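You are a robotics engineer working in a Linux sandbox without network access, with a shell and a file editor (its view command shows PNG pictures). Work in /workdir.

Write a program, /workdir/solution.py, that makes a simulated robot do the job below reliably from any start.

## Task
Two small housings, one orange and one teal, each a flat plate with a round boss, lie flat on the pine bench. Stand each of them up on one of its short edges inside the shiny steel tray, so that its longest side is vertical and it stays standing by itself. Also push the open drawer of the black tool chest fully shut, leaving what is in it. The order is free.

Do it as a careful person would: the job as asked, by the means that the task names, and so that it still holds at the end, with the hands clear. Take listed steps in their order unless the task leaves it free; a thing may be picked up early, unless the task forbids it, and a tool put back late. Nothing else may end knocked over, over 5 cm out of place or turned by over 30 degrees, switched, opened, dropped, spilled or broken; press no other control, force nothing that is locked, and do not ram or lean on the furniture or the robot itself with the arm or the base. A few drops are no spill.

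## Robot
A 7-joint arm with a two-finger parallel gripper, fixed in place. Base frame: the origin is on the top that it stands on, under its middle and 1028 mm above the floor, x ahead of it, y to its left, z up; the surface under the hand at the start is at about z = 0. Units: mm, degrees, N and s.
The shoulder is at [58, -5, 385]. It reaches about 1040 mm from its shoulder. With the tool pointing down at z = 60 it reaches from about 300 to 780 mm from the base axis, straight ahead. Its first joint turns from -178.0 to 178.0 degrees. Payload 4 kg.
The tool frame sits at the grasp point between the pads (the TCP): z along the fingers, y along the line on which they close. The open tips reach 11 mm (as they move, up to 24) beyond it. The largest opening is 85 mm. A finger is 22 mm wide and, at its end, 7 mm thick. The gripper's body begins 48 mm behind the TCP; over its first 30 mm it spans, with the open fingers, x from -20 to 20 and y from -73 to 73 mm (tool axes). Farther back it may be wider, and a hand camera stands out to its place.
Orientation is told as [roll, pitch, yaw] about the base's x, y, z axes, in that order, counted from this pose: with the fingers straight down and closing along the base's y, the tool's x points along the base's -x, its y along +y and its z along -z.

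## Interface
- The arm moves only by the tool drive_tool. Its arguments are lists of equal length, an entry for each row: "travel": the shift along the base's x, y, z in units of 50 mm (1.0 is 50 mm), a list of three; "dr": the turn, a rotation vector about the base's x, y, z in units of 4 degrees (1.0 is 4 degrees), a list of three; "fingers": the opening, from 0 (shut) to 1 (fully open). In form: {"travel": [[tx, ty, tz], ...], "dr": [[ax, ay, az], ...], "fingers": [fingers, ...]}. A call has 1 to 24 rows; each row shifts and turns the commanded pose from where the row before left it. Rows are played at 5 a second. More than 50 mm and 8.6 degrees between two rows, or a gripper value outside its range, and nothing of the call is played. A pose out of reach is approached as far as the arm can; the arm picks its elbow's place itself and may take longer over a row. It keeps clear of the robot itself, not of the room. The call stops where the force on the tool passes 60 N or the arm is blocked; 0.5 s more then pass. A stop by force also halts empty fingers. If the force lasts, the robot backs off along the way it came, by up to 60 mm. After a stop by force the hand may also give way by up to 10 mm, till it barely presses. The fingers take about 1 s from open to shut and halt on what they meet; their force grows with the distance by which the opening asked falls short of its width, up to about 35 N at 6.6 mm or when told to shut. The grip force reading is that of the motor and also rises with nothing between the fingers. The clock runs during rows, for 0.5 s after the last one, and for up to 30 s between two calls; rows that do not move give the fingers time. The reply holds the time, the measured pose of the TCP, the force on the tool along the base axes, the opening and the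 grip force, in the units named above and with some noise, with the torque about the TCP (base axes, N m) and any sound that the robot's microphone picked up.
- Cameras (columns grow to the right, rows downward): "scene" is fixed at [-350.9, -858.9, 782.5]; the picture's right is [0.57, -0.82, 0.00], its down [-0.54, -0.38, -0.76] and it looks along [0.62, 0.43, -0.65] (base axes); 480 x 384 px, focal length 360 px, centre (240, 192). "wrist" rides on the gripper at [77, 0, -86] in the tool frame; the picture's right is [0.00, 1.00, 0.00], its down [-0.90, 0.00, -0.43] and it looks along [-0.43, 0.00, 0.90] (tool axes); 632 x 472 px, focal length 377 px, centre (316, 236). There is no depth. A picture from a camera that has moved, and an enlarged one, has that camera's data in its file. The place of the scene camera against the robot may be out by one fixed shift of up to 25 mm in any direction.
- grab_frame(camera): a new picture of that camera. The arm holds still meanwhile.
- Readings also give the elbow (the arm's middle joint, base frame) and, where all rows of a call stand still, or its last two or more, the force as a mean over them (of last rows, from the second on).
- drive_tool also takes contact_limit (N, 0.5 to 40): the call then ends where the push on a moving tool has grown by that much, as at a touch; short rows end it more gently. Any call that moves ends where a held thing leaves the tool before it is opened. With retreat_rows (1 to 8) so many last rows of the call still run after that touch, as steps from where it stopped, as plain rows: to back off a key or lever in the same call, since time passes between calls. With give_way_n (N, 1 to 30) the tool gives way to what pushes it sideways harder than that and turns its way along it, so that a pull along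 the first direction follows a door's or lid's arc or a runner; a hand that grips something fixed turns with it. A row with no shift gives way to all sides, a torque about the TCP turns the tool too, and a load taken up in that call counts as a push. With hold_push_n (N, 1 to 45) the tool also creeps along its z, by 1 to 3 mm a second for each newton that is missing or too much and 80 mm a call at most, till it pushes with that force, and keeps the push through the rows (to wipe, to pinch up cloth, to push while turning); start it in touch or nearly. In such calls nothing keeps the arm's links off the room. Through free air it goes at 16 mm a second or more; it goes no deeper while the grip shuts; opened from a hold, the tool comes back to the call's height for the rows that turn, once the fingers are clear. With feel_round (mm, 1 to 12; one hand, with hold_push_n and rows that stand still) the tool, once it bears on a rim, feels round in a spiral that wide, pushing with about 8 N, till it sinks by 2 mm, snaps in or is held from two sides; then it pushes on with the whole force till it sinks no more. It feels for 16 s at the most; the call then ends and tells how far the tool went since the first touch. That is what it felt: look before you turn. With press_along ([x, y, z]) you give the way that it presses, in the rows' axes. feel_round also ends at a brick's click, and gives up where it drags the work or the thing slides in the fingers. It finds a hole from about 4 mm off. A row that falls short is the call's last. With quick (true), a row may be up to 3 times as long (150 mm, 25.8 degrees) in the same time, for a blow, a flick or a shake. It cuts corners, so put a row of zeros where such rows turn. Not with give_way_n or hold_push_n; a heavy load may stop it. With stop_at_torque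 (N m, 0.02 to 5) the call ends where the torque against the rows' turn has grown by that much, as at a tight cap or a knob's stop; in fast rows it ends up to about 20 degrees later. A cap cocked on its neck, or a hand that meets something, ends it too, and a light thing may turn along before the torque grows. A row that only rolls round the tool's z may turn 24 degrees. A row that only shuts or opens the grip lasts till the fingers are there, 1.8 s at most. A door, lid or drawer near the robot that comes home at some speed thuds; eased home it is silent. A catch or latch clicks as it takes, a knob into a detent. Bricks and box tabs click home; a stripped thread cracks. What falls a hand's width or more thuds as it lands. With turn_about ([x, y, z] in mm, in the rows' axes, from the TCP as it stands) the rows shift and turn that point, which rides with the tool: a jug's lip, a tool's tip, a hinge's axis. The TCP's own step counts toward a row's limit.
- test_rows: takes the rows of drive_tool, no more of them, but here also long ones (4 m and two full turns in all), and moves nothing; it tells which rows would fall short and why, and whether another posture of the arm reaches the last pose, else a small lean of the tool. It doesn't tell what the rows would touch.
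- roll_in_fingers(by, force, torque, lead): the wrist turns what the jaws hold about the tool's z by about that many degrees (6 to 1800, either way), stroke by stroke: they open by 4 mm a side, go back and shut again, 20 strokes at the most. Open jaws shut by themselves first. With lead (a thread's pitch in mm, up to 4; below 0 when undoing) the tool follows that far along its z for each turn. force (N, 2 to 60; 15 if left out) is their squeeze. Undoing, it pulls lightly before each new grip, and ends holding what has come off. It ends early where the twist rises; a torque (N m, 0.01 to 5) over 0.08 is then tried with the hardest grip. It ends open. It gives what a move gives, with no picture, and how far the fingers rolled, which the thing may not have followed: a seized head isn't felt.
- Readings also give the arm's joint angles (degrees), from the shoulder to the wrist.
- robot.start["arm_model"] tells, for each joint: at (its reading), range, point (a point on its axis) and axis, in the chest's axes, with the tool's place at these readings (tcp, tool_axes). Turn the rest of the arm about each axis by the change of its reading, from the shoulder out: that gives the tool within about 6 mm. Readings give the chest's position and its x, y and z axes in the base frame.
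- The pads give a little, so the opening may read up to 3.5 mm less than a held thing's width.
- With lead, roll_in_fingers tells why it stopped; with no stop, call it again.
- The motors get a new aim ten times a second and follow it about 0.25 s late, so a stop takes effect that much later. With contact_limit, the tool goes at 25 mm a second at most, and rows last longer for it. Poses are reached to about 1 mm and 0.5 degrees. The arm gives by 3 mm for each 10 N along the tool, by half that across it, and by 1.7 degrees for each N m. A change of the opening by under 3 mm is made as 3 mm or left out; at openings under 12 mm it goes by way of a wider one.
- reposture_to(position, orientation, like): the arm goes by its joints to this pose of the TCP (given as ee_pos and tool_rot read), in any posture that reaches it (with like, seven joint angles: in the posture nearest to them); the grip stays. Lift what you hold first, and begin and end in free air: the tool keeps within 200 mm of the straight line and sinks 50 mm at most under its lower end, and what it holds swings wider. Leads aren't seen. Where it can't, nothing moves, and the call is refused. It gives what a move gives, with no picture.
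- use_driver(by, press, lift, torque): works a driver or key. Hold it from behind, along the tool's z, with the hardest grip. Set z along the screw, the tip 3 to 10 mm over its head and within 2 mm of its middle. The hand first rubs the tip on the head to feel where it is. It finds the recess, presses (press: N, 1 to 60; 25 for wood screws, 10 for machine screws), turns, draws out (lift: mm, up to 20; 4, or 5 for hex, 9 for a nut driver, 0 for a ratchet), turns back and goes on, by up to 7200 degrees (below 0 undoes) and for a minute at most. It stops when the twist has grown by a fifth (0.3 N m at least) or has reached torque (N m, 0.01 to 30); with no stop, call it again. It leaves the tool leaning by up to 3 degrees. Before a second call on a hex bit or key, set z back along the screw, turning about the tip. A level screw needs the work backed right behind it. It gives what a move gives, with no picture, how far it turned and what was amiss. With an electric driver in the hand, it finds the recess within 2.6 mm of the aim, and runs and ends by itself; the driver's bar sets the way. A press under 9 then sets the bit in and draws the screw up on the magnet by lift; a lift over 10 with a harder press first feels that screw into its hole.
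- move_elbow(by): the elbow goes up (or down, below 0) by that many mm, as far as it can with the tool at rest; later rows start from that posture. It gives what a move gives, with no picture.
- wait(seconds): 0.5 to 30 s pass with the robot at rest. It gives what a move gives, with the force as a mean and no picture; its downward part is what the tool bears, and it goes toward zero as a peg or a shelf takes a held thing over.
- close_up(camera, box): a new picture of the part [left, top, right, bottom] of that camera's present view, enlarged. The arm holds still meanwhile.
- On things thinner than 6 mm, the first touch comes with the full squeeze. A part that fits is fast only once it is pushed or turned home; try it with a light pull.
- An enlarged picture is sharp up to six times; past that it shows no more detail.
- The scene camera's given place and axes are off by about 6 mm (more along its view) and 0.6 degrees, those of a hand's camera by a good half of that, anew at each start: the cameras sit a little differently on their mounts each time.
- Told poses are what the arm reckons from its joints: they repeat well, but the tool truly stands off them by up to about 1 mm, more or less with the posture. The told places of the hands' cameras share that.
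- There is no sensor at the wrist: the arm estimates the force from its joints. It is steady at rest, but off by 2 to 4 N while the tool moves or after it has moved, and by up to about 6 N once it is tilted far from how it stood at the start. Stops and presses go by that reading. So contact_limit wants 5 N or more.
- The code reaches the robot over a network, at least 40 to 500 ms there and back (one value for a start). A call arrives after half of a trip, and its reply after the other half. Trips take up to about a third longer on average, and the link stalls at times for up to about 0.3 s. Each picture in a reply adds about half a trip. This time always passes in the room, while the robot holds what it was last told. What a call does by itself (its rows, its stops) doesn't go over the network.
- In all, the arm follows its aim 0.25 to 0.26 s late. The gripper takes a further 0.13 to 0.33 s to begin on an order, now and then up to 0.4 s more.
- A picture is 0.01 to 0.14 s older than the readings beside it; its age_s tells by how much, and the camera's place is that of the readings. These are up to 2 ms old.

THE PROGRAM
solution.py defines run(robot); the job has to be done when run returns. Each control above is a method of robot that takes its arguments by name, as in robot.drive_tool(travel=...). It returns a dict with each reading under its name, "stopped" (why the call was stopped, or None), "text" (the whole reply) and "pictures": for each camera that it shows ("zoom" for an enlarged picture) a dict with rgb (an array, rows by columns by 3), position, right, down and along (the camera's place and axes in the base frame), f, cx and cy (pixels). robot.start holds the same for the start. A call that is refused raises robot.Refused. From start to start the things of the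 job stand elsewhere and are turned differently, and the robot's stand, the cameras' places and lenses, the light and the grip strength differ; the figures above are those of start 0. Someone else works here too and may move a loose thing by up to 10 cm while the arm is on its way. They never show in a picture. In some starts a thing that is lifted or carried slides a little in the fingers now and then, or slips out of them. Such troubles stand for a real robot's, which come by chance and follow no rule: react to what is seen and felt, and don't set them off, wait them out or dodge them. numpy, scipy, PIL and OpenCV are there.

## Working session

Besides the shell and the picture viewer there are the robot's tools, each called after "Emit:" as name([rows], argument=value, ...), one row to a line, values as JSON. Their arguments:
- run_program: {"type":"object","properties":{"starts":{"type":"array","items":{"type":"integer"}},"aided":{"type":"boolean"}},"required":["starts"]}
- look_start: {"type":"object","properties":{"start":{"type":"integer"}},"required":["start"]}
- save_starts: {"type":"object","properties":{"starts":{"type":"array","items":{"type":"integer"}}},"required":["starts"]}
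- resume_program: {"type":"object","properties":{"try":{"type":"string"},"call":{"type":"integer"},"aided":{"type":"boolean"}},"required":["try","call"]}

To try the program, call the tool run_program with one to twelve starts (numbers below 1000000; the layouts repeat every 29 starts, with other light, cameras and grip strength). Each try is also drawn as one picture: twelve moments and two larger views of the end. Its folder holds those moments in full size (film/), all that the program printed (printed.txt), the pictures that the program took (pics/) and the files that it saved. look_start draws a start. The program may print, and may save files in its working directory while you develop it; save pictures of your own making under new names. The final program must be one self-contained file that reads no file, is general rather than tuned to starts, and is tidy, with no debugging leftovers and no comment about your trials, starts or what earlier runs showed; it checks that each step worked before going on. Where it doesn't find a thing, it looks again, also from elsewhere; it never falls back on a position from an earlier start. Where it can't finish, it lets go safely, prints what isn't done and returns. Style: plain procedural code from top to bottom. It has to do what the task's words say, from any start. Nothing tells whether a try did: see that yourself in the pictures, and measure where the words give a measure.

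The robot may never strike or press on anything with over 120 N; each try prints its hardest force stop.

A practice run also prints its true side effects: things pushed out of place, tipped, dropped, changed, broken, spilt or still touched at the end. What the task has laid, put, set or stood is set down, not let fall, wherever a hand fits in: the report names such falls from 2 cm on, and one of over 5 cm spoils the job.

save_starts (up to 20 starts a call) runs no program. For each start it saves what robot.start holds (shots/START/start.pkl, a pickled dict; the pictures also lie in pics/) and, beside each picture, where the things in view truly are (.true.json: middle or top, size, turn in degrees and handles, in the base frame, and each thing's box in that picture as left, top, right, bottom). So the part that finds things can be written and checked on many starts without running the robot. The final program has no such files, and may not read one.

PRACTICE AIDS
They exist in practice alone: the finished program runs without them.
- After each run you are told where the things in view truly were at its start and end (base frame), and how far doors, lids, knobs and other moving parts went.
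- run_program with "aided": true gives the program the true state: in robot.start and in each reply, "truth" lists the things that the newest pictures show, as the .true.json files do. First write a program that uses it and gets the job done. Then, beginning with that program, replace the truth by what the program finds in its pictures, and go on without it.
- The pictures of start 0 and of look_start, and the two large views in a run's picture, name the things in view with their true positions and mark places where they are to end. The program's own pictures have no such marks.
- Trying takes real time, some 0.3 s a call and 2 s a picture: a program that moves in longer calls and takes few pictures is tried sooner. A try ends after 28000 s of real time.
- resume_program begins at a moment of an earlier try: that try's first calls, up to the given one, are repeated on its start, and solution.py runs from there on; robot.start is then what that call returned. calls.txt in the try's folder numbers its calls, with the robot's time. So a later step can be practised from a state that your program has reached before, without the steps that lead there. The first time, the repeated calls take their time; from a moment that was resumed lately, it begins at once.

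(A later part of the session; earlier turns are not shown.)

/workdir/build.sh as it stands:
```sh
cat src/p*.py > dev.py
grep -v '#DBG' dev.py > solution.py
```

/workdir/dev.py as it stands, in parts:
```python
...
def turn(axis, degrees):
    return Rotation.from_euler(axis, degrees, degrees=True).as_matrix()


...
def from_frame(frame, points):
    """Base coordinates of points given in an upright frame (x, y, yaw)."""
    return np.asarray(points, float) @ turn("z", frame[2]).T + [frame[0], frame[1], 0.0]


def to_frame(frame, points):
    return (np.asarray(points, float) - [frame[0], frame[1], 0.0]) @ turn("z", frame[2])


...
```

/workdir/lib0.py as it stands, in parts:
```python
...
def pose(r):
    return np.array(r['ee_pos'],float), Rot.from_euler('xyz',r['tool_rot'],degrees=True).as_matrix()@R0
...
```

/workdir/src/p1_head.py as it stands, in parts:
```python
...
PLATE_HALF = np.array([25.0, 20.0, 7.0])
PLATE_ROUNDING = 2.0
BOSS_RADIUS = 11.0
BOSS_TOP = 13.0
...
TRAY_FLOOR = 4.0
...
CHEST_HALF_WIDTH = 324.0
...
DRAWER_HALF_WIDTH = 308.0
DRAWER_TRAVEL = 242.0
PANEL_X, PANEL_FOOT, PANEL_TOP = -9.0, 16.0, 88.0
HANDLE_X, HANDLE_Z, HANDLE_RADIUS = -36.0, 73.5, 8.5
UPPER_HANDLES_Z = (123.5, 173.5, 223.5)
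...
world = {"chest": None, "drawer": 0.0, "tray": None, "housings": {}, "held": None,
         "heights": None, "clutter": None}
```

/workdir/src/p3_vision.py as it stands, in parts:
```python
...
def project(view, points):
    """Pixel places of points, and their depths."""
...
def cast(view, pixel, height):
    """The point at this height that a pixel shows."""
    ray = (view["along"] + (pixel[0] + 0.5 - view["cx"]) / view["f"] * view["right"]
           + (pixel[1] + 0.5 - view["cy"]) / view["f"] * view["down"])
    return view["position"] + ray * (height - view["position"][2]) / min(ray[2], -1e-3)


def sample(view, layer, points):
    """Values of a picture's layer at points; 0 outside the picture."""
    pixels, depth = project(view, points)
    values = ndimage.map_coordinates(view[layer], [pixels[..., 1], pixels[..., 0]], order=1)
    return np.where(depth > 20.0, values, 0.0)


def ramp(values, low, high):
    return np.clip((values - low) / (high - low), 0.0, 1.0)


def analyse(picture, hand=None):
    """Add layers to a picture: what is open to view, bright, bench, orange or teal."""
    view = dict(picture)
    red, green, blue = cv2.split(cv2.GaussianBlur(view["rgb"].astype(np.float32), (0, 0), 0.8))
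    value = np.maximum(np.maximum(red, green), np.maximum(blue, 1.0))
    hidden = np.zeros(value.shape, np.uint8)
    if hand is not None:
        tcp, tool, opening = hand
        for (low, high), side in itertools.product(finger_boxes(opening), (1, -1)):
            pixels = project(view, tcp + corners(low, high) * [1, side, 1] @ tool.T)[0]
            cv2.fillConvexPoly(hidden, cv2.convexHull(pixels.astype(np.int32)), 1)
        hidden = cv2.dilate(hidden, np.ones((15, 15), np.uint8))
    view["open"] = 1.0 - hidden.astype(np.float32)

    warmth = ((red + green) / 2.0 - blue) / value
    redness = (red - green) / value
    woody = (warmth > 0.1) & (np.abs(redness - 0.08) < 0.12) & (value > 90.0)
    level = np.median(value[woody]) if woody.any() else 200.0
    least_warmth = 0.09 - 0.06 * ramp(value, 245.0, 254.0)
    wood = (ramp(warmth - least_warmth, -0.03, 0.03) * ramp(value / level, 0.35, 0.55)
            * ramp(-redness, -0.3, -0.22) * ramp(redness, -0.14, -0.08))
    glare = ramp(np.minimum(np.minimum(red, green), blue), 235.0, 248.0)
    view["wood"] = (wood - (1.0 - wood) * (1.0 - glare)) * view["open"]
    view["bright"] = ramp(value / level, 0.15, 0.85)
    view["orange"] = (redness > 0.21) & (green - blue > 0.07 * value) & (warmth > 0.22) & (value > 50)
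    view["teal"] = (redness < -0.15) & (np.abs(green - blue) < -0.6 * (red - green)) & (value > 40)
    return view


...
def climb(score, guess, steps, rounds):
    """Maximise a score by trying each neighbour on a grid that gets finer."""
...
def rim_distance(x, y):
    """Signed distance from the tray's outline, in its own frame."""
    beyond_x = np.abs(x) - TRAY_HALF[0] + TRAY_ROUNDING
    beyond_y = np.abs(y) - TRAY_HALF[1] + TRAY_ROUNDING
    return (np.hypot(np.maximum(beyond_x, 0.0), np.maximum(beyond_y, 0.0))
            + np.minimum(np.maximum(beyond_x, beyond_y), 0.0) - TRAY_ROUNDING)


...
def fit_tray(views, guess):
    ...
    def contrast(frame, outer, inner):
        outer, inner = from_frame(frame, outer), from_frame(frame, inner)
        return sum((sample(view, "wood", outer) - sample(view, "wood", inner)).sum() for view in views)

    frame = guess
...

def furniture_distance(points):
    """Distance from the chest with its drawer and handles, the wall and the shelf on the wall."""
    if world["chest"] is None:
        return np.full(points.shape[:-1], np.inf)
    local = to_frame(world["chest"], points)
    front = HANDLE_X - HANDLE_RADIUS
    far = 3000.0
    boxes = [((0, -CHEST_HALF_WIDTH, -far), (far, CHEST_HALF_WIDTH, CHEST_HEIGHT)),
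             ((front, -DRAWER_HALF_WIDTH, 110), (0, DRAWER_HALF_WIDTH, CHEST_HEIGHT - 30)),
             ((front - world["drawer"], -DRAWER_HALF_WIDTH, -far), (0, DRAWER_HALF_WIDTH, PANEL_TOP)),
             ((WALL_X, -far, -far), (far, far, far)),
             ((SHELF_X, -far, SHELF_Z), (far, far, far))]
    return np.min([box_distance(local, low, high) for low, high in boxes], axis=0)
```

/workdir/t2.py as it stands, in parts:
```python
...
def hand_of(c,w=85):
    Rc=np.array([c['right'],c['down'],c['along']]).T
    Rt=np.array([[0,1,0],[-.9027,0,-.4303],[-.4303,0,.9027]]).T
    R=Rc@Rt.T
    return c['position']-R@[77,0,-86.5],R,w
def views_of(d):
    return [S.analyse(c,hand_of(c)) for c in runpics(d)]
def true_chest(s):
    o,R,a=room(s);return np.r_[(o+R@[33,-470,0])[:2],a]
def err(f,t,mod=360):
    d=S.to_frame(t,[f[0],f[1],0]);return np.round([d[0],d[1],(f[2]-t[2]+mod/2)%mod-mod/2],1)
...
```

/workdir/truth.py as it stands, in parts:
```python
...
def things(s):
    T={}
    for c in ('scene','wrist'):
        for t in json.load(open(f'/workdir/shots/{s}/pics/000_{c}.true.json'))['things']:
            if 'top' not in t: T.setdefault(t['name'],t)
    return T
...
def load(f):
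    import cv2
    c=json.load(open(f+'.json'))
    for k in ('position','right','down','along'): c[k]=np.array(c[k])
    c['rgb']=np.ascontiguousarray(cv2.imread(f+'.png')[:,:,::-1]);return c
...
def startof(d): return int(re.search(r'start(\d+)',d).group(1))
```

View /workdir/v/a.png

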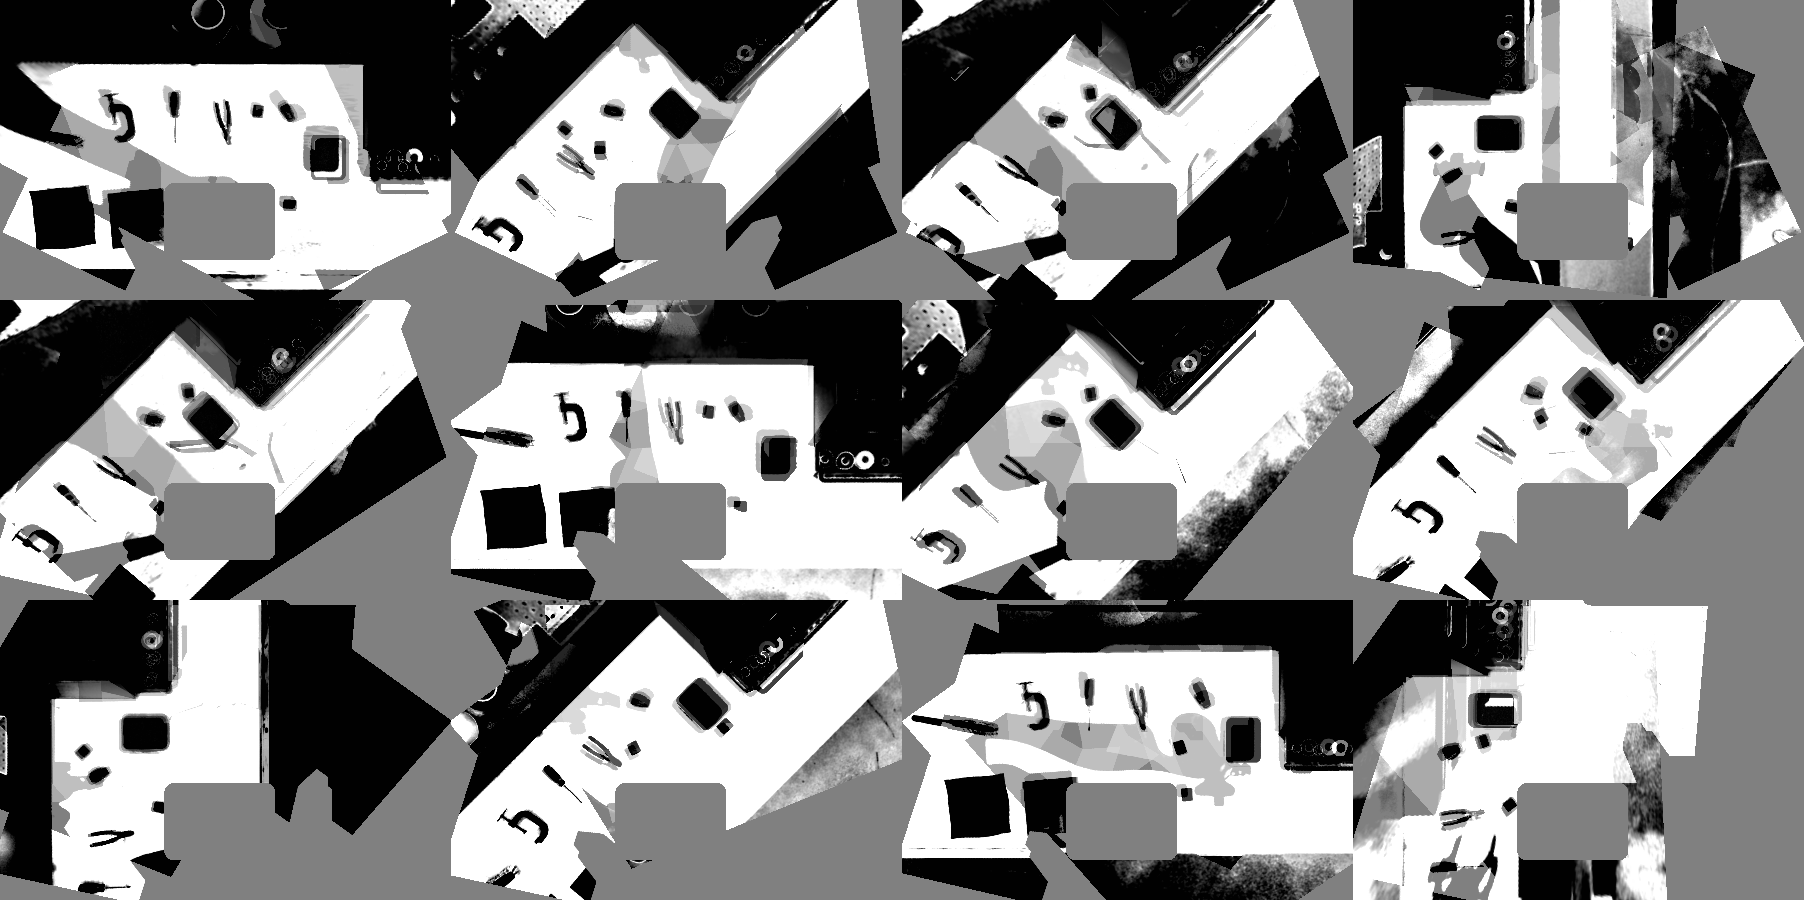

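```bash
cd /workdir; python3 - <<'E'
s=open('src/p3_vision.py').read()
s=s.replace('''    level = np.median(value[woody]) if woody.any() else 200.0
    least_warmth = 0.09 - 0.06 * ramp(value, 245.0, 254.0)
''','''    level = np.median(value[woody]) if woody.any() else 200.0
    usual_warmth = np.percentile(warmth[woody], 65) if woody.any() else 0.2
    least_warmth = np.clip(usual_warmth - 0.115, 0.06, 0.18) * (1.0 - 0.7 * ramp(value, 245.0, 254.0))
''')
s=s.replace('''        outer, inner = from_frame(frame, outer), from_frame(frame, inner)
        return sum((sample(view, "wood", outer) - sample(view, "wood", inner)).sum() for view in views)
''','''        pairs = from_frame(frame, np.stack([outer, inner]))
        return sum(step_across(view, "wood", pairs).sum() for view in views)
''')
s=s.replace('''def ramp(values''','''def step_across(view, layer, pairs):
    """By how much a layer is greater at the first points than at the second, where both show."""
    values = sample(view, layer, pairs)
    return (values[0] - values[1]) * sample(view, "open", pairs).min(axis=0)


def ramp(values''')
s=s.replace('''def furniture_distance''','''def chest_probes():
    """Pairs of a bright and a dark point on the chest's body, and on its drawer when shut."""
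    body, drawer = [], []
    for y in np.arange(-280.0, 281.0, 20.0):
        for side in (-1.0, 1.0):
            gap = side * HANDLE_RADIUS * 1.25
            body += [[(HANDLE_X, y, z), (HANDLE_X + gap, y, z + gap)] for z in UPPER_HANDLES_Z]
            drawer.append([(HANDLE_X, y, HANDLE_Z), (HANDLE_X + gap, y, HANDLE_Z + gap)])
        drawer.append([(PANEL_X - 3.0, y, PANEL_FOOT - 3.0), (PANEL_X, y, PANEL_FOOT + 5.0)])
    for side in (-1.0, 1.0):
        for z in UPPER_HANDLES_Z:
            end = side * (DRAWER_HALF_WIDTH - 13.0)
            body += [[(x, end, z), (x, end + side * 15.0, z)] for x in (-18.0, -23.0, -28.0)]
        for x in np.arange(10.0, 200.0, 12.0):
            body.append([(x, side * (CHEST_HALF_WIDTH + 6.0), 0.0), (x, side * CHEST_HALF_WIDTH, 6.0)])
    return np.swapaxes(body, 0, 1), np.swapaxes(drawer, 0, 1)


def fit_chest(views, frame, drawer):
    """Chest frame, drawer opening and contrast, from views of the front; the guess may be rough."""
    body_pairs, drawer_pairs = chest_probes()

    def contrast(trial):
        pairs = np.concatenate([body_pairs + [trial[0], 0, 0], drawer_pairs + [trial[1], 0, 0]], axis=1)
        about = np.array([0.0, CHEST_HALF_WIDTH * np.sign(to_frame(frame, np.zeros(3))[1]), 0.0])
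        pairs = from_frame(frame, (pairs - about) @ turn("z", trial[3]).T + about + [0, trial[2], 0])
        return sum(step_across(view, "bright", pairs).sum() for view in views)

    starts = []
    for yaw in (-3.0, -1.5, 0.0, 1.5, 3.0):
        front = max(np.arange(-40.0, 41.0, 4.0) - drawer, key=lambda x: contrast([0.0, x, 0.0, yaw]))
        body = max(front + np.arange(-8.0, DRAWER_TRAVEL, 4.0), key=lambda x: contrast([x, front, 0.0, yaw]))
        side = max(np.arange(-32.0, 33.0, 4.0), key=lambda y: contrast([body, front, y, yaw]))
        starts.append([body, front, side, yaw])
    body, front, side, yaw = best = climb(contrast, max(starts, key=contrast), [3.0, 3.0, 3.0, 0.6], 3)
    about = np.array([0.0, CHEST_HALF_WIDTH * np.sign(to_frame(frame, np.zeros(3))[1]), 0.0])
    origin = from_frame(frame, turn("z", yaw) @ ([body, 0, 0] - about) + about + [0, side, 0])
    return np.array([origin[0], origin[1], frame[2] + yaw]), body - front, contrast(best) / len(views)


def furniture_distance''')
s+='''

# ---------------------------------------------------------------- the housings

def housing_shape():
    """Points whose hulls are the plate and the boss."""
    bearing = np.radians(np.arange(15.0, 360.0, 30.0))
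    ring = np.stack([np.cos(bearing), np.sin(bearing), np.zeros(len(bearing))], axis=1)
    outline = np.sign(ring) * (PLATE_HALF - PLATE_ROUNDING) + ring * PLATE_ROUNDING
    up = np.array([0.0, 0.0, 1.0])
    return (np.vstack([outline + up * PLATE_HALF, outline - up * PLATE_HALF]),
            np.vstack([ring * BOSS_RADIUS + up * BOSS_TOP, ring * BOSS_RADIUS]))


def housing_points(pose):
    return pose[0] + np.vstack(housing_shape()) @ pose[1].T


def find_blobs(view, colour):
    """Middle pixel, outline and area of each patch of a colour."""
    mask = cv2.morphologyEx((view[colour] * view["open"]).astype(np.uint8), cv2.MORPH_OPEN, np.ones((3, 3)))
    inside = cv2.erode(view["open"], np.ones((5, 5)), borderValue=0.0)
    blobs = []
    for contour in cv2.findContours(mask, cv2.RETR_EXTERNAL, cv2.CHAIN_APPROX_NONE)[0]:
        outline = contour[:, 0]
        clear = inside[outline[:, 1], outline[:, 0]] > 0.5
        if cv2.contourArea(contour) > 60.0 and clear.mean() > 0.55:
            points = outline[clear].astype(float)
            blobs.append({"view": view, "middle": outline.mean(axis=0), "whole": clear.mean() > 0.95,
                          "outline": points[::len(points) // 120 + 1], "area": cv2.contourArea(contour)})
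    return blobs


def outline_misfit(blob, pose):
    """How far, in mm, each point of a blob's outline lies outside a housing in this pose."""
    distances = []
    for shape in housing_shape():
        pixels, depth = project(blob["view"], pose[0] + shape @ pose[1].T)
        hull = pixels[cv2.convexHull(pixels.astype(np.float32), returnPoints=False)[:, 0]]
        sides = np.roll(hull, -1, axis=0) - hull
        normals = sides[:, ::-1] * [1.0, -1.0] / (np.linalg.norm(sides, axis=1, keepdims=True) + 1e-9)
        distances.append((blob["outline"] @ normals.T - (hull * normals).sum(axis=1)).max(axis=1))
    return np.minimum(*distances) * max(depth.mean(), 50.0) / blob["view"]["f"]


def fit_pose(blobs, pose, shift_give, turn_give, basis=np.eye(3)):
    """Pose that explains the outlines and its misfit; it may give by so much in the basis' axes."""
    def moved(change):
        spin = Rotation.from_rotvec(basis @ (change[3:] * turn_give), degrees=True).as_matrix()
        return pose[0] + basis @ (change[:3] * shift_give), spin @ pose[1]

    def misfits(change):
        return np.concatenate([outline_misfit(blob, moved(change)) for blob in blobs])

    result = optimize.least_squares(lambda change: np.r_[misfits(change), change], np.zeros(6),
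                                    loss="soft_l1", f_scale=0.7, max_nfev=25, ftol=1e-3)
    return moved(result.x), np.abs(misfits(result.x)).mean()


def floor_height(point):
    if world["tray"] is not None and rim_distance(*to_frame(world["tray"], point)[:2]) < 0.0:
        return TRAY_FLOOR
    return 0.0


def fit_resting(blobs):
    """Best pose of a housing that rests on one of its faces, and its misfit."""
    trials = []
    for rest, height in ((np.eye(3), PLATE_HALF[2]), (turn("x", 180), BOSS_TOP),
                         (turn("x", 90), PLATE_HALF[1]), (turn("y", 90), PLATE_HALF[0])):
        height += floor_height(cast(blobs[0]["view"], blobs[0]["middle"], height))
        middle = np.mean([cast(blob["view"], blob["middle"], height) for blob in blobs], axis=0)
        poses = [(middle, turn("z", yaw) @ rest) for yaw in range(0, 360 if height > 19 else 180, 15)]
        poses.sort(key=lambda pose: sum(np.abs(outline_misfit(blob, pose)).mean() for blob in blobs))
        trials += [fit_pose(blobs, pose, [30.0, 30.0, 0.3], [0.01, 0.01, 40.0]) for pose in poses[:2]]
    return min(trials, key=lambda trial: trial[1])
'''
open('src/p3_vision.py','w').write(s)
E
sh build.sh; python3 t2.py; cat > t3.py <<'E'
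from t2 import *
c=load('runs/007_start16/pics/015_wrist');V=[S.analyse(c,hand_of(c))]
tc=true_chest(16)
for dx,dy,da,dr in ((0,0,0,120),(-118,-26,0,0),(20,15,2,140)):
    t=time.time();f,d,k=S.fit_chest(V,np.r_[S.from_frame(tc,[dx,dy,0])[:2],tc[2]+da],dr);print(err(f,tc),d,k,time.time()-t)
for d in sorted(glob.glob('runs/006*')+glob.glob('runs/007*')):
    s=startof(d);T=things(s%29)
    for v in views_of(d):
        for col in S.COLOURS:
            for b in S.find_blobs(v,col):
                t=time.time();p,m=S.fit_resting([b]);tt=T[col+' printed housing']
                e=p[0]-tt['centre']
                if m<1.2 or np.linalg.norm(e)<30: print(s,col,b['whole'],int(b['area']),np.round(e[:2],1),round(p[0][2],1),round((np.degrees(np.arctan2(p[1][1,0],p[1][0,0]))-tt['yaw']+90)%180-90,1),round(m,2),round(time.time()-t,2))
E
python3 t3.py
```

```text
0 [-11.   8.   0.] 100.0 (array([ 0. ,  0. , -0.3]), np.float32(0.94)) 0.8 0.4
25 [-25.6  -0.7   0. ] 140.0 (array([ 6.3, -3. ,  1.2]), np.float32(0.6)) 0.8 0.4
31 [-16.4   8.5   0. ] 100.0 (array([ 2.1,  6.9, -0.2]), np.float32(0.65)) 0.7 0.4
7 [-13.  10.   0.] 120.0 (array([ 0.5,  0. , -0.3]), np.float32(0.9)) 0.7 0.4
31 [-16.4  -8.5   0. ] 100.0 (array([ 0.7, -6.5, -0.2]), np.float32(0.51)) 0.7 0.5
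58 [-11.   8.   0.] 120.0 (array([-3.5,  2.5, -0.3]), np.float32(0.89)) 0.8 0.4
60 [ -7.9 -17.    0. ] 120.0 (array([-2.1,  6.2,  0.2]), np.float32(0.79)) 0.8 0.4
63 [-24.9  -2.8  -1. ] 100.0 (array([ 0.7,  4.8, -0.2]), np.float32(0.74)) 0.7 0.5
65 [-13.  -2.   0.] 140.0 (array([ 0. , -5.5,  0.3]), np.float32(0.74)) 0.8 0.5
72 [-9.3 -2.8  0. ] 140.0 (array([1. , 0.9, 0.2]), np.float32(0.92)) 0.8 0.5
75 [-13.  -2.   0.] 120.0 (array([ 4. , -3. , -0.3]), np.float32(0.91)) 0.8 0.4
80 [-193. 1370.  177.] 80.0 (array([9., 3., 0.]), np.float32(0.54)) 0.8 0.6
82 [-13.   6.   0.] 140.0 (array([-2.,  5.,  0.]), np.float32(0.85)) 0.8 0.5
83 [-118.9  -26.2    0. ] 0.0 (array([ 4.6, -3.3, -0.2]), np.float32(0.64)) 0.8 0.4
[15.   8.6 -0.4] 140.75 163.47755 0.17952942848205566
[15.2  8.7 -0.4] 140.75 163.41858 0.18161511421203613
[15.3  8.3 -0.2] 140.0 163.29819 0.20682263374328613
0 orange True 2947 [-0.3  1.5] 5.2 -0.1 0.72 0.12
0 orange False 395 [-0.1  0.2] 7.0 0.4 0.66 0.12
0 teal True 967 [-4.3  3.6] -5.9 0.3 0.96 0.1
0 orange True 923 [1.  0.9] 6.8 -0.5 0.74 0.07
25 orange True 1041 [-0.5  3.8] 6.9 0.5 0.67 0.1
25 teal True 904 [2.3 3.9] -2.3 0.7 1.11 0.11
25 orange True 1100 [ 3.  -3.7] 6.6 0.0 0.74 0.08
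25 teal False 614 [6.6 5. ] 7.0 -87.7 2.92 0.09
31 teal True 1212 [ 7.1 -5.5] 6.7 5.2 2.25 0.06
31 teal True 975 [-3.8 -3.3] 25.0 51.3 1.76 0.08
31 teal True 889 [-6.8  5.2] 0.3 -0.5 0.97 0.11
31 orange True 1058 [-7.7  0.4] 6.9 0.9 0.74 0.08
7 orange True 2853 [-0.3 -0.3] 6.2 -0.2 0.64 0.1
7 orange True 1034 [2.7 1.1] 6.7 -0.3 0.7 0.08
7 teal True 917 [-7.4 -4.6] -22.8 -1.4 0.95 0.13
7 orange False 1007 [ 4.  -0.4] 7.0 -1.9 0.49 0.09
16 orange True 1386 [-0.5  5.9] 7.0 -1.1 0.54 0.07
16 teal False 1513 [-4.1  4.7] 6.8 1.5 0.66 0.09
16 orange True 1474 [3.  0.6] 6.9 -0.4 0.55 0.07
16 orange True 496 [ 8.6 14.6] 6.9 0.6 0.67 0.07
16 teal False 477 [-0.1  5. ] 12.9 1.8 2.11 0.12
16 orange False 4263 [ 2.8 -0.6] 6.9 -0.0 0.3 0.1
16 teal True 3242 [-4.2 -1.8] -2.2 -0.2 0.51 0.11
```

```bash
cd /workdir && ls && cat build.sh && cat src/p1_head.py src/p2_arm.py
```

```text
build.sh
dev.py
lib0.py
mont.py
pics
runs
shots
solution.py
src
start0
survey0.py
t1.py
t2.py
t3.py
tab.py
truth.py
v
cat src/p*.py > dev.py
grep -v '#DBG' dev.py > solution.py
"""Shut the chest's drawer and stand both housings on a short edge in the tray.

A housing is gripped across its width with the hand leaning one way and is set down with the hand
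leaning the other way, which turns it upright. Units are mm, degrees and N, in the base frame.
"""
import itertools

import cv2
import numpy as np
from scipy import ndimage, optimize
from scipy.sparse import csgraph
from scipy.spatial.transform import Rotation

# The robot.
FINGERS_DOWN = np.diag([-1.0, 1.0, -1.0])
FULL_OPENING = 85.0
PAD_HALF = 11.0
CAMERA_IN_TOOL = np.array([77.0, 0.0, -86.0])
CAMERA_LEAN = 25.5
JOINT_MARGIN = 8.0
STAND_BOXES = [((-100, -160, 0), (130, 205, 103)),
               ((-90, 122, 0), (-20, 188, 1000))]

# A housing, about the middle of its plate: x along its length, z toward the boss.
PLATE_HALF = np.array([25.0, 20.0, 7.0])
PLATE_ROUNDING = 2.0
BOSS_RADIUS = 11.0
BOSS_TOP = 13.0
COLOURS = ("orange", "teal")

# The tray, about the middle of its foot: x along its length.
TRAY_HALF = np.array([85.0, 65.0])
TRAY_ROUNDING = 20.0
TRAY_RIM = 40.0
TRAY_FLOOR = 4.0

# The chest, about the middle of its front's foot: x into the chest, which backs on to the wall.
CHEST_HALF_WIDTH = 324.0
CHEST_DEPTH = 318.0
CHEST_HEIGHT = 375.0
DRAWER_HALF_WIDTH = 308.0
DRAWER_TRAVEL = 242.0
PANEL_X, PANEL_FOOT, PANEL_TOP = -9.0, 16.0, 88.0
HANDLE_X, HANDLE_Z, HANDLE_RADIUS = -36.0, 73.5, 8.5
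UPPER_HANDLES_Z = (123.5, 173.5, 223.5)
WALL_X, SHELF_X, SHELF_Z = 352.0, 222.0, 360.0
BENCH_EDGE_X = -430.0

# The ground plan of the loose things on the bench.
PLAN_CELL = 4.0
PLAN_AXIS = np.arange(-900.0, 900.1, PLAN_CELL)
PLAN_LEVELS = np.arange(5.0, 80.0, 10.0)

arm = {}
world = {"chest": None, "drawer": 0.0, "tray": None, "housings": {}, "held": None,
         "heights": None, "clutter": None}


# ---------------------------------------------------------------- geometry

def turn(axis, degrees):
    return Rotation.from_euler(axis, degrees, degrees=True).as_matrix()


def angle_between(axes_a, axes_b):
    return np.degrees(Rotation.from_matrix(axes_a @ axes_b.T).magnitude())


def tool_axes(heading, tilt):
    """Tool axes with the camera on the side of heading; tilt > 0 leans the fingers that way."""
    return turn("z", heading + 180.0) @ turn("y", tilt) @ FINGERS_DOWN


def from_frame(frame, points):
    """Base coordinates of points given in an upright frame (x, y, yaw)."""
    return np.asarray(points, float) @ turn("z", frame[2]).T + [frame[0], frame[1], 0.0]


def to_frame(frame, points):
    return (np.asarray(points, float) - [frame[0], frame[1], 0.0]) @ turn("z", frame[2])


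def corners(low, high):
    return np.array(list(itertools.product(*zip(low, high))), float)


def box_distance(points, low, high):
    beyond = np.maximum(np.asarray(low) - points, points - np.asarray(high))
    return np.linalg.norm(np.maximum(beyond, 0.0), axis=-1) + np.minimum(beyond.max(axis=-1), 0.0)


# ---------------------------------------------------------------- kinematics

def read_pose(reply):
    return np.array(reply["ee_pos"], float), turn("xyz", reply["tool_rot"]) @ FINGERS_DOWN


def load_arm(start):
    model = start["arm_model"]
    chest_axes = np.array(start["chest axes"], float)
    axes = np.array(model["axis"]) @ chest_axes
    arm["axes"] = axes / np.linalg.norm(axes, axis=1, keepdims=True)
    arm["points"] = np.array(model["point"]) @ chest_axes + start["chest position"]
    arm["at"] = np.array(model["at"], float)
    arm["range"] = np.array(model["range"], float)
    arm["start_pose"] = arm["aim"] = read_pose(start)
    arm["reply"] = start
    arm["opening"] = FULL_OPENING


def forward(postures):
    """TCP, tool axes, joint points and joint axes for each row of joint angles."""
    angles = np.radians(np.atleast_2d(postures) - arm["at"])
    rotation = np.tile(np.eye(3), (len(angles), 1, 1))
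    shift = np.zeros((len(angles), 3))
    points, axes = [], []
    for point, axis, angle in zip(arm["points"], arm["axes"], angles.T):
        points.append(rotation @ point + shift)
        axes.append(rotation @ axis)
        rotation = rotation @ Rotation.from_rotvec(angle[:, None] * axis).as_matrix()
        shift = points[-1] - rotation @ point
    tcp, tool = arm["start_pose"]
    return rotation @ tcp + shift, rotation @ tool, np.stack(points, 1), np.stack(axes, 1)


def converge(postures, tcps, tools, rounds, swivel=None):
    """Smallest joint changes that reach the poses; with swivel, the third joint is held there."""
    postures = np.array(postures, float)
    for _ in range(rounds + 1):
        tcp, tool, points, axes = forward(postures)
        error = np.hstack([(tcps - tcp) / 300.0,
                           Rotation.from_matrix(tools @ tool.transpose(0, 2, 1)).as_rotvec()])
        jacobian = np.concatenate([np.cross(axes, tcp[:, None] - points) / 300.0, axes], axis=2)
        if swivel is not None:
            jacobian[:, 2] = 0.0
        normal = jacobian.transpose(0, 2, 1) @ jacobian + 1e-4 * np.eye(6)
        step = np.degrees(jacobian @ np.linalg.solve(normal, error[..., None]))[..., 0]
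        postures += step / np.maximum(1.0, np.abs(step).max(axis=1, keepdims=True) / 20.0)
        if swivel is not None:
            postures[:, 2] += np.clip(swivel - postures[:, 2], -8.0, 8.0)
    return postures, np.linalg.norm(error, axis=1) < 2e-3


def joint_margin(postures):
    """Degrees to the nearest joint limit or to the stretched wrist."""
    margin = np.minimum(postures - arm["range"][:, 0], arm["range"][:, 1] - postures)
    margin[..., 3] = np.minimum(margin[..., 3] * 2.0, postures[..., 3] - 10.0)
    return np.minimum(margin.min(axis=-1), np.abs(postures[..., 5]))


def find_postures(tcps, tools, swivels=(0.0, -30.0, 30.0)):
    """Elbow-up postures for the poses, and for each of them the index of its pose."""
    points = arm["points"]
    upper, fore = np.linalg.norm(points[3] - points[1]), np.linalg.norm(points[5] - points[3])
    offset = tcps - np.linalg.norm(arm["start_pose"][0] - points[5]) * tools[:, :, 2] - points[1]
    reach = np.clip(np.linalg.norm(offset, axis=1), upper - fore + 1.0, upper + fore - 1.0)
    seeds = np.zeros((len(tcps), 7))
    seeds[:, 0] = np.degrees(np.arctan2(offset[:, 1], offset[:, 0]))
    seeds[:, 1] = np.degrees(np.arctan2(np.hypot(offset[:, 0], offset[:, 1]), offset[:, 2])
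                             - np.arccos((reach**2 + upper**2 - fore**2) / (2 * reach * upper)))
    seeds[:, 3] = np.degrees(np.arccos((reach**2 - upper**2 - fore**2) / (2 * upper * fore)))
    _, tool, _, axes = forward(seeds)
    wrist = np.stack([np.cross(axes[:, 5], axes[:, 4]), axes[:, 5], axes[:, 4]], axis=2)
    rest = wrist.transpose(0, 2, 1) @ tools @ tool.transpose(0, 2, 1) @ wrist
    seeds[:, 4] = np.degrees(np.arctan2(rest[:, 1, 2], rest[:, 0, 2]))
    seeds[:, 5] = np.degrees(np.arccos(np.clip(rest[:, 2, 2], -1.0, 1.0)))
    seeds[:, 6] = np.degrees(np.arctan2(rest[:, 2, 1], -rest[:, 2, 0]))
    seeds[:, 6] *= np.sign(axes[0, 4] @ axes[0, 6])

    index = np.tile(np.arange(len(tcps)), len(swivels))
    postures, reached = converge(seeds[index], tcps[index], tools[index], 14,
                                 np.repeat(swivels, len(tcps)))
    flipped = postures * [1, 1, 1, 1, 1, -1, 1] + [0, 0, 0, 0, 180, 0, 180]
    postures = (np.vstack([postures, flipped]) + 180.0) % 360.0 - 180.0
    usable = np.tile(reached, 2) & (joint_margin(postures) > JOINT_MARGIN)
    return postures[usable], np.tile(index, 2)[usable]


# ---------------------------------------------------------------- motion

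def posture_now():
    return np.array(arm["reply"]["joint angles"], float)


def note(reply, aim):
    """Remember the reply and the commanded pose, which a stop resets to where the tool is."""
    pose = read_pose(reply)
    on_course = np.linalg.norm(pose[0] - aim[0]) < 15.0 and angle_between(pose[1], aim[1]) < 5.0
    arrived = on_course and not reply["stopped"]
    arm["reply"], arm["aim"] = reply, aim if arrived else pose
    return arrived


def slide(robot, tcp, tool=None, step=25.0, **options):
    """Move the tool along a straight line, step mm a row. True if it got there."""
    tcp_from, tool_from = arm["aim"]
    shift = np.asarray(tcp, float) - tcp_from
    spin = Rotation.from_matrix((tool_from if tool is None else tool) @ tool_from.T)
    spin = spin.as_rotvec(degrees=True)
    count = int(max(np.linalg.norm(shift) / step, np.linalg.norm(spin) / 5.0)) + 1
    for done in range(0, count, 24):
        rows = min(24, count - done)
        reply = robot.drive_tool(travel=[(shift / count / 50.0).tolist()] * rows,
                                 dr=[(spin / count / 4.0).tolist()] * rows,
                                 fingers=[arm["opening"] / FULL_OPENING] * rows, **options)
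        share = (done + rows) / count
        turned = Rotation.from_rotvec(spin * share, degrees=True).as_matrix()
        if not note(reply, (tcp_from + shift * share, turned @ tool_from)):
            return False
    return True


def hold_still(robot, rows=2):
    """Stand still for some rows and give the mean force on the tool."""
    reply = robot.drive_tool(travel=[[0.0] * 3] * rows, dr=[[0.0] * 3] * rows,
                             fingers=[arm["opening"] / FULL_OPENING] * rows)
    note(reply, arm["aim"])
    return np.array(reply["ft_force"], float)


def set_fingers(robot, opening):
    arm["opening"] = float(np.clip(opening, 0.0, FULL_OPENING))
    hold_still(robot, 7)
    return arm["reply"]["width"]


def swing(robot, posture):
    """Go by the joints, in legs short enough to keep to the checked path. True if it got there."""
    origin = posture_now()
    legs = int((np.abs(posture - origin) / [50, 30, 60, 40, 70, 50, 110]).max()) + 1
    for leg in range(1, legs + 1):
        waypoint = origin + (posture - origin) * leg / legs
        tcp, tool = (part[0] for part in forward(waypoint)[:2])
        angles = Rotation.from_matrix(tool @ FINGERS_DOWN.T).as_euler("xyz", degrees=True)
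        try:
            reply = robot.reposture_to(position=tcp.tolist(), orientation=angles.tolist(),
                                       like=waypoint.tolist())
        except robot.Refused:
            return False
        if not note(reply, (tcp, tool)):
            return False
    return True
```

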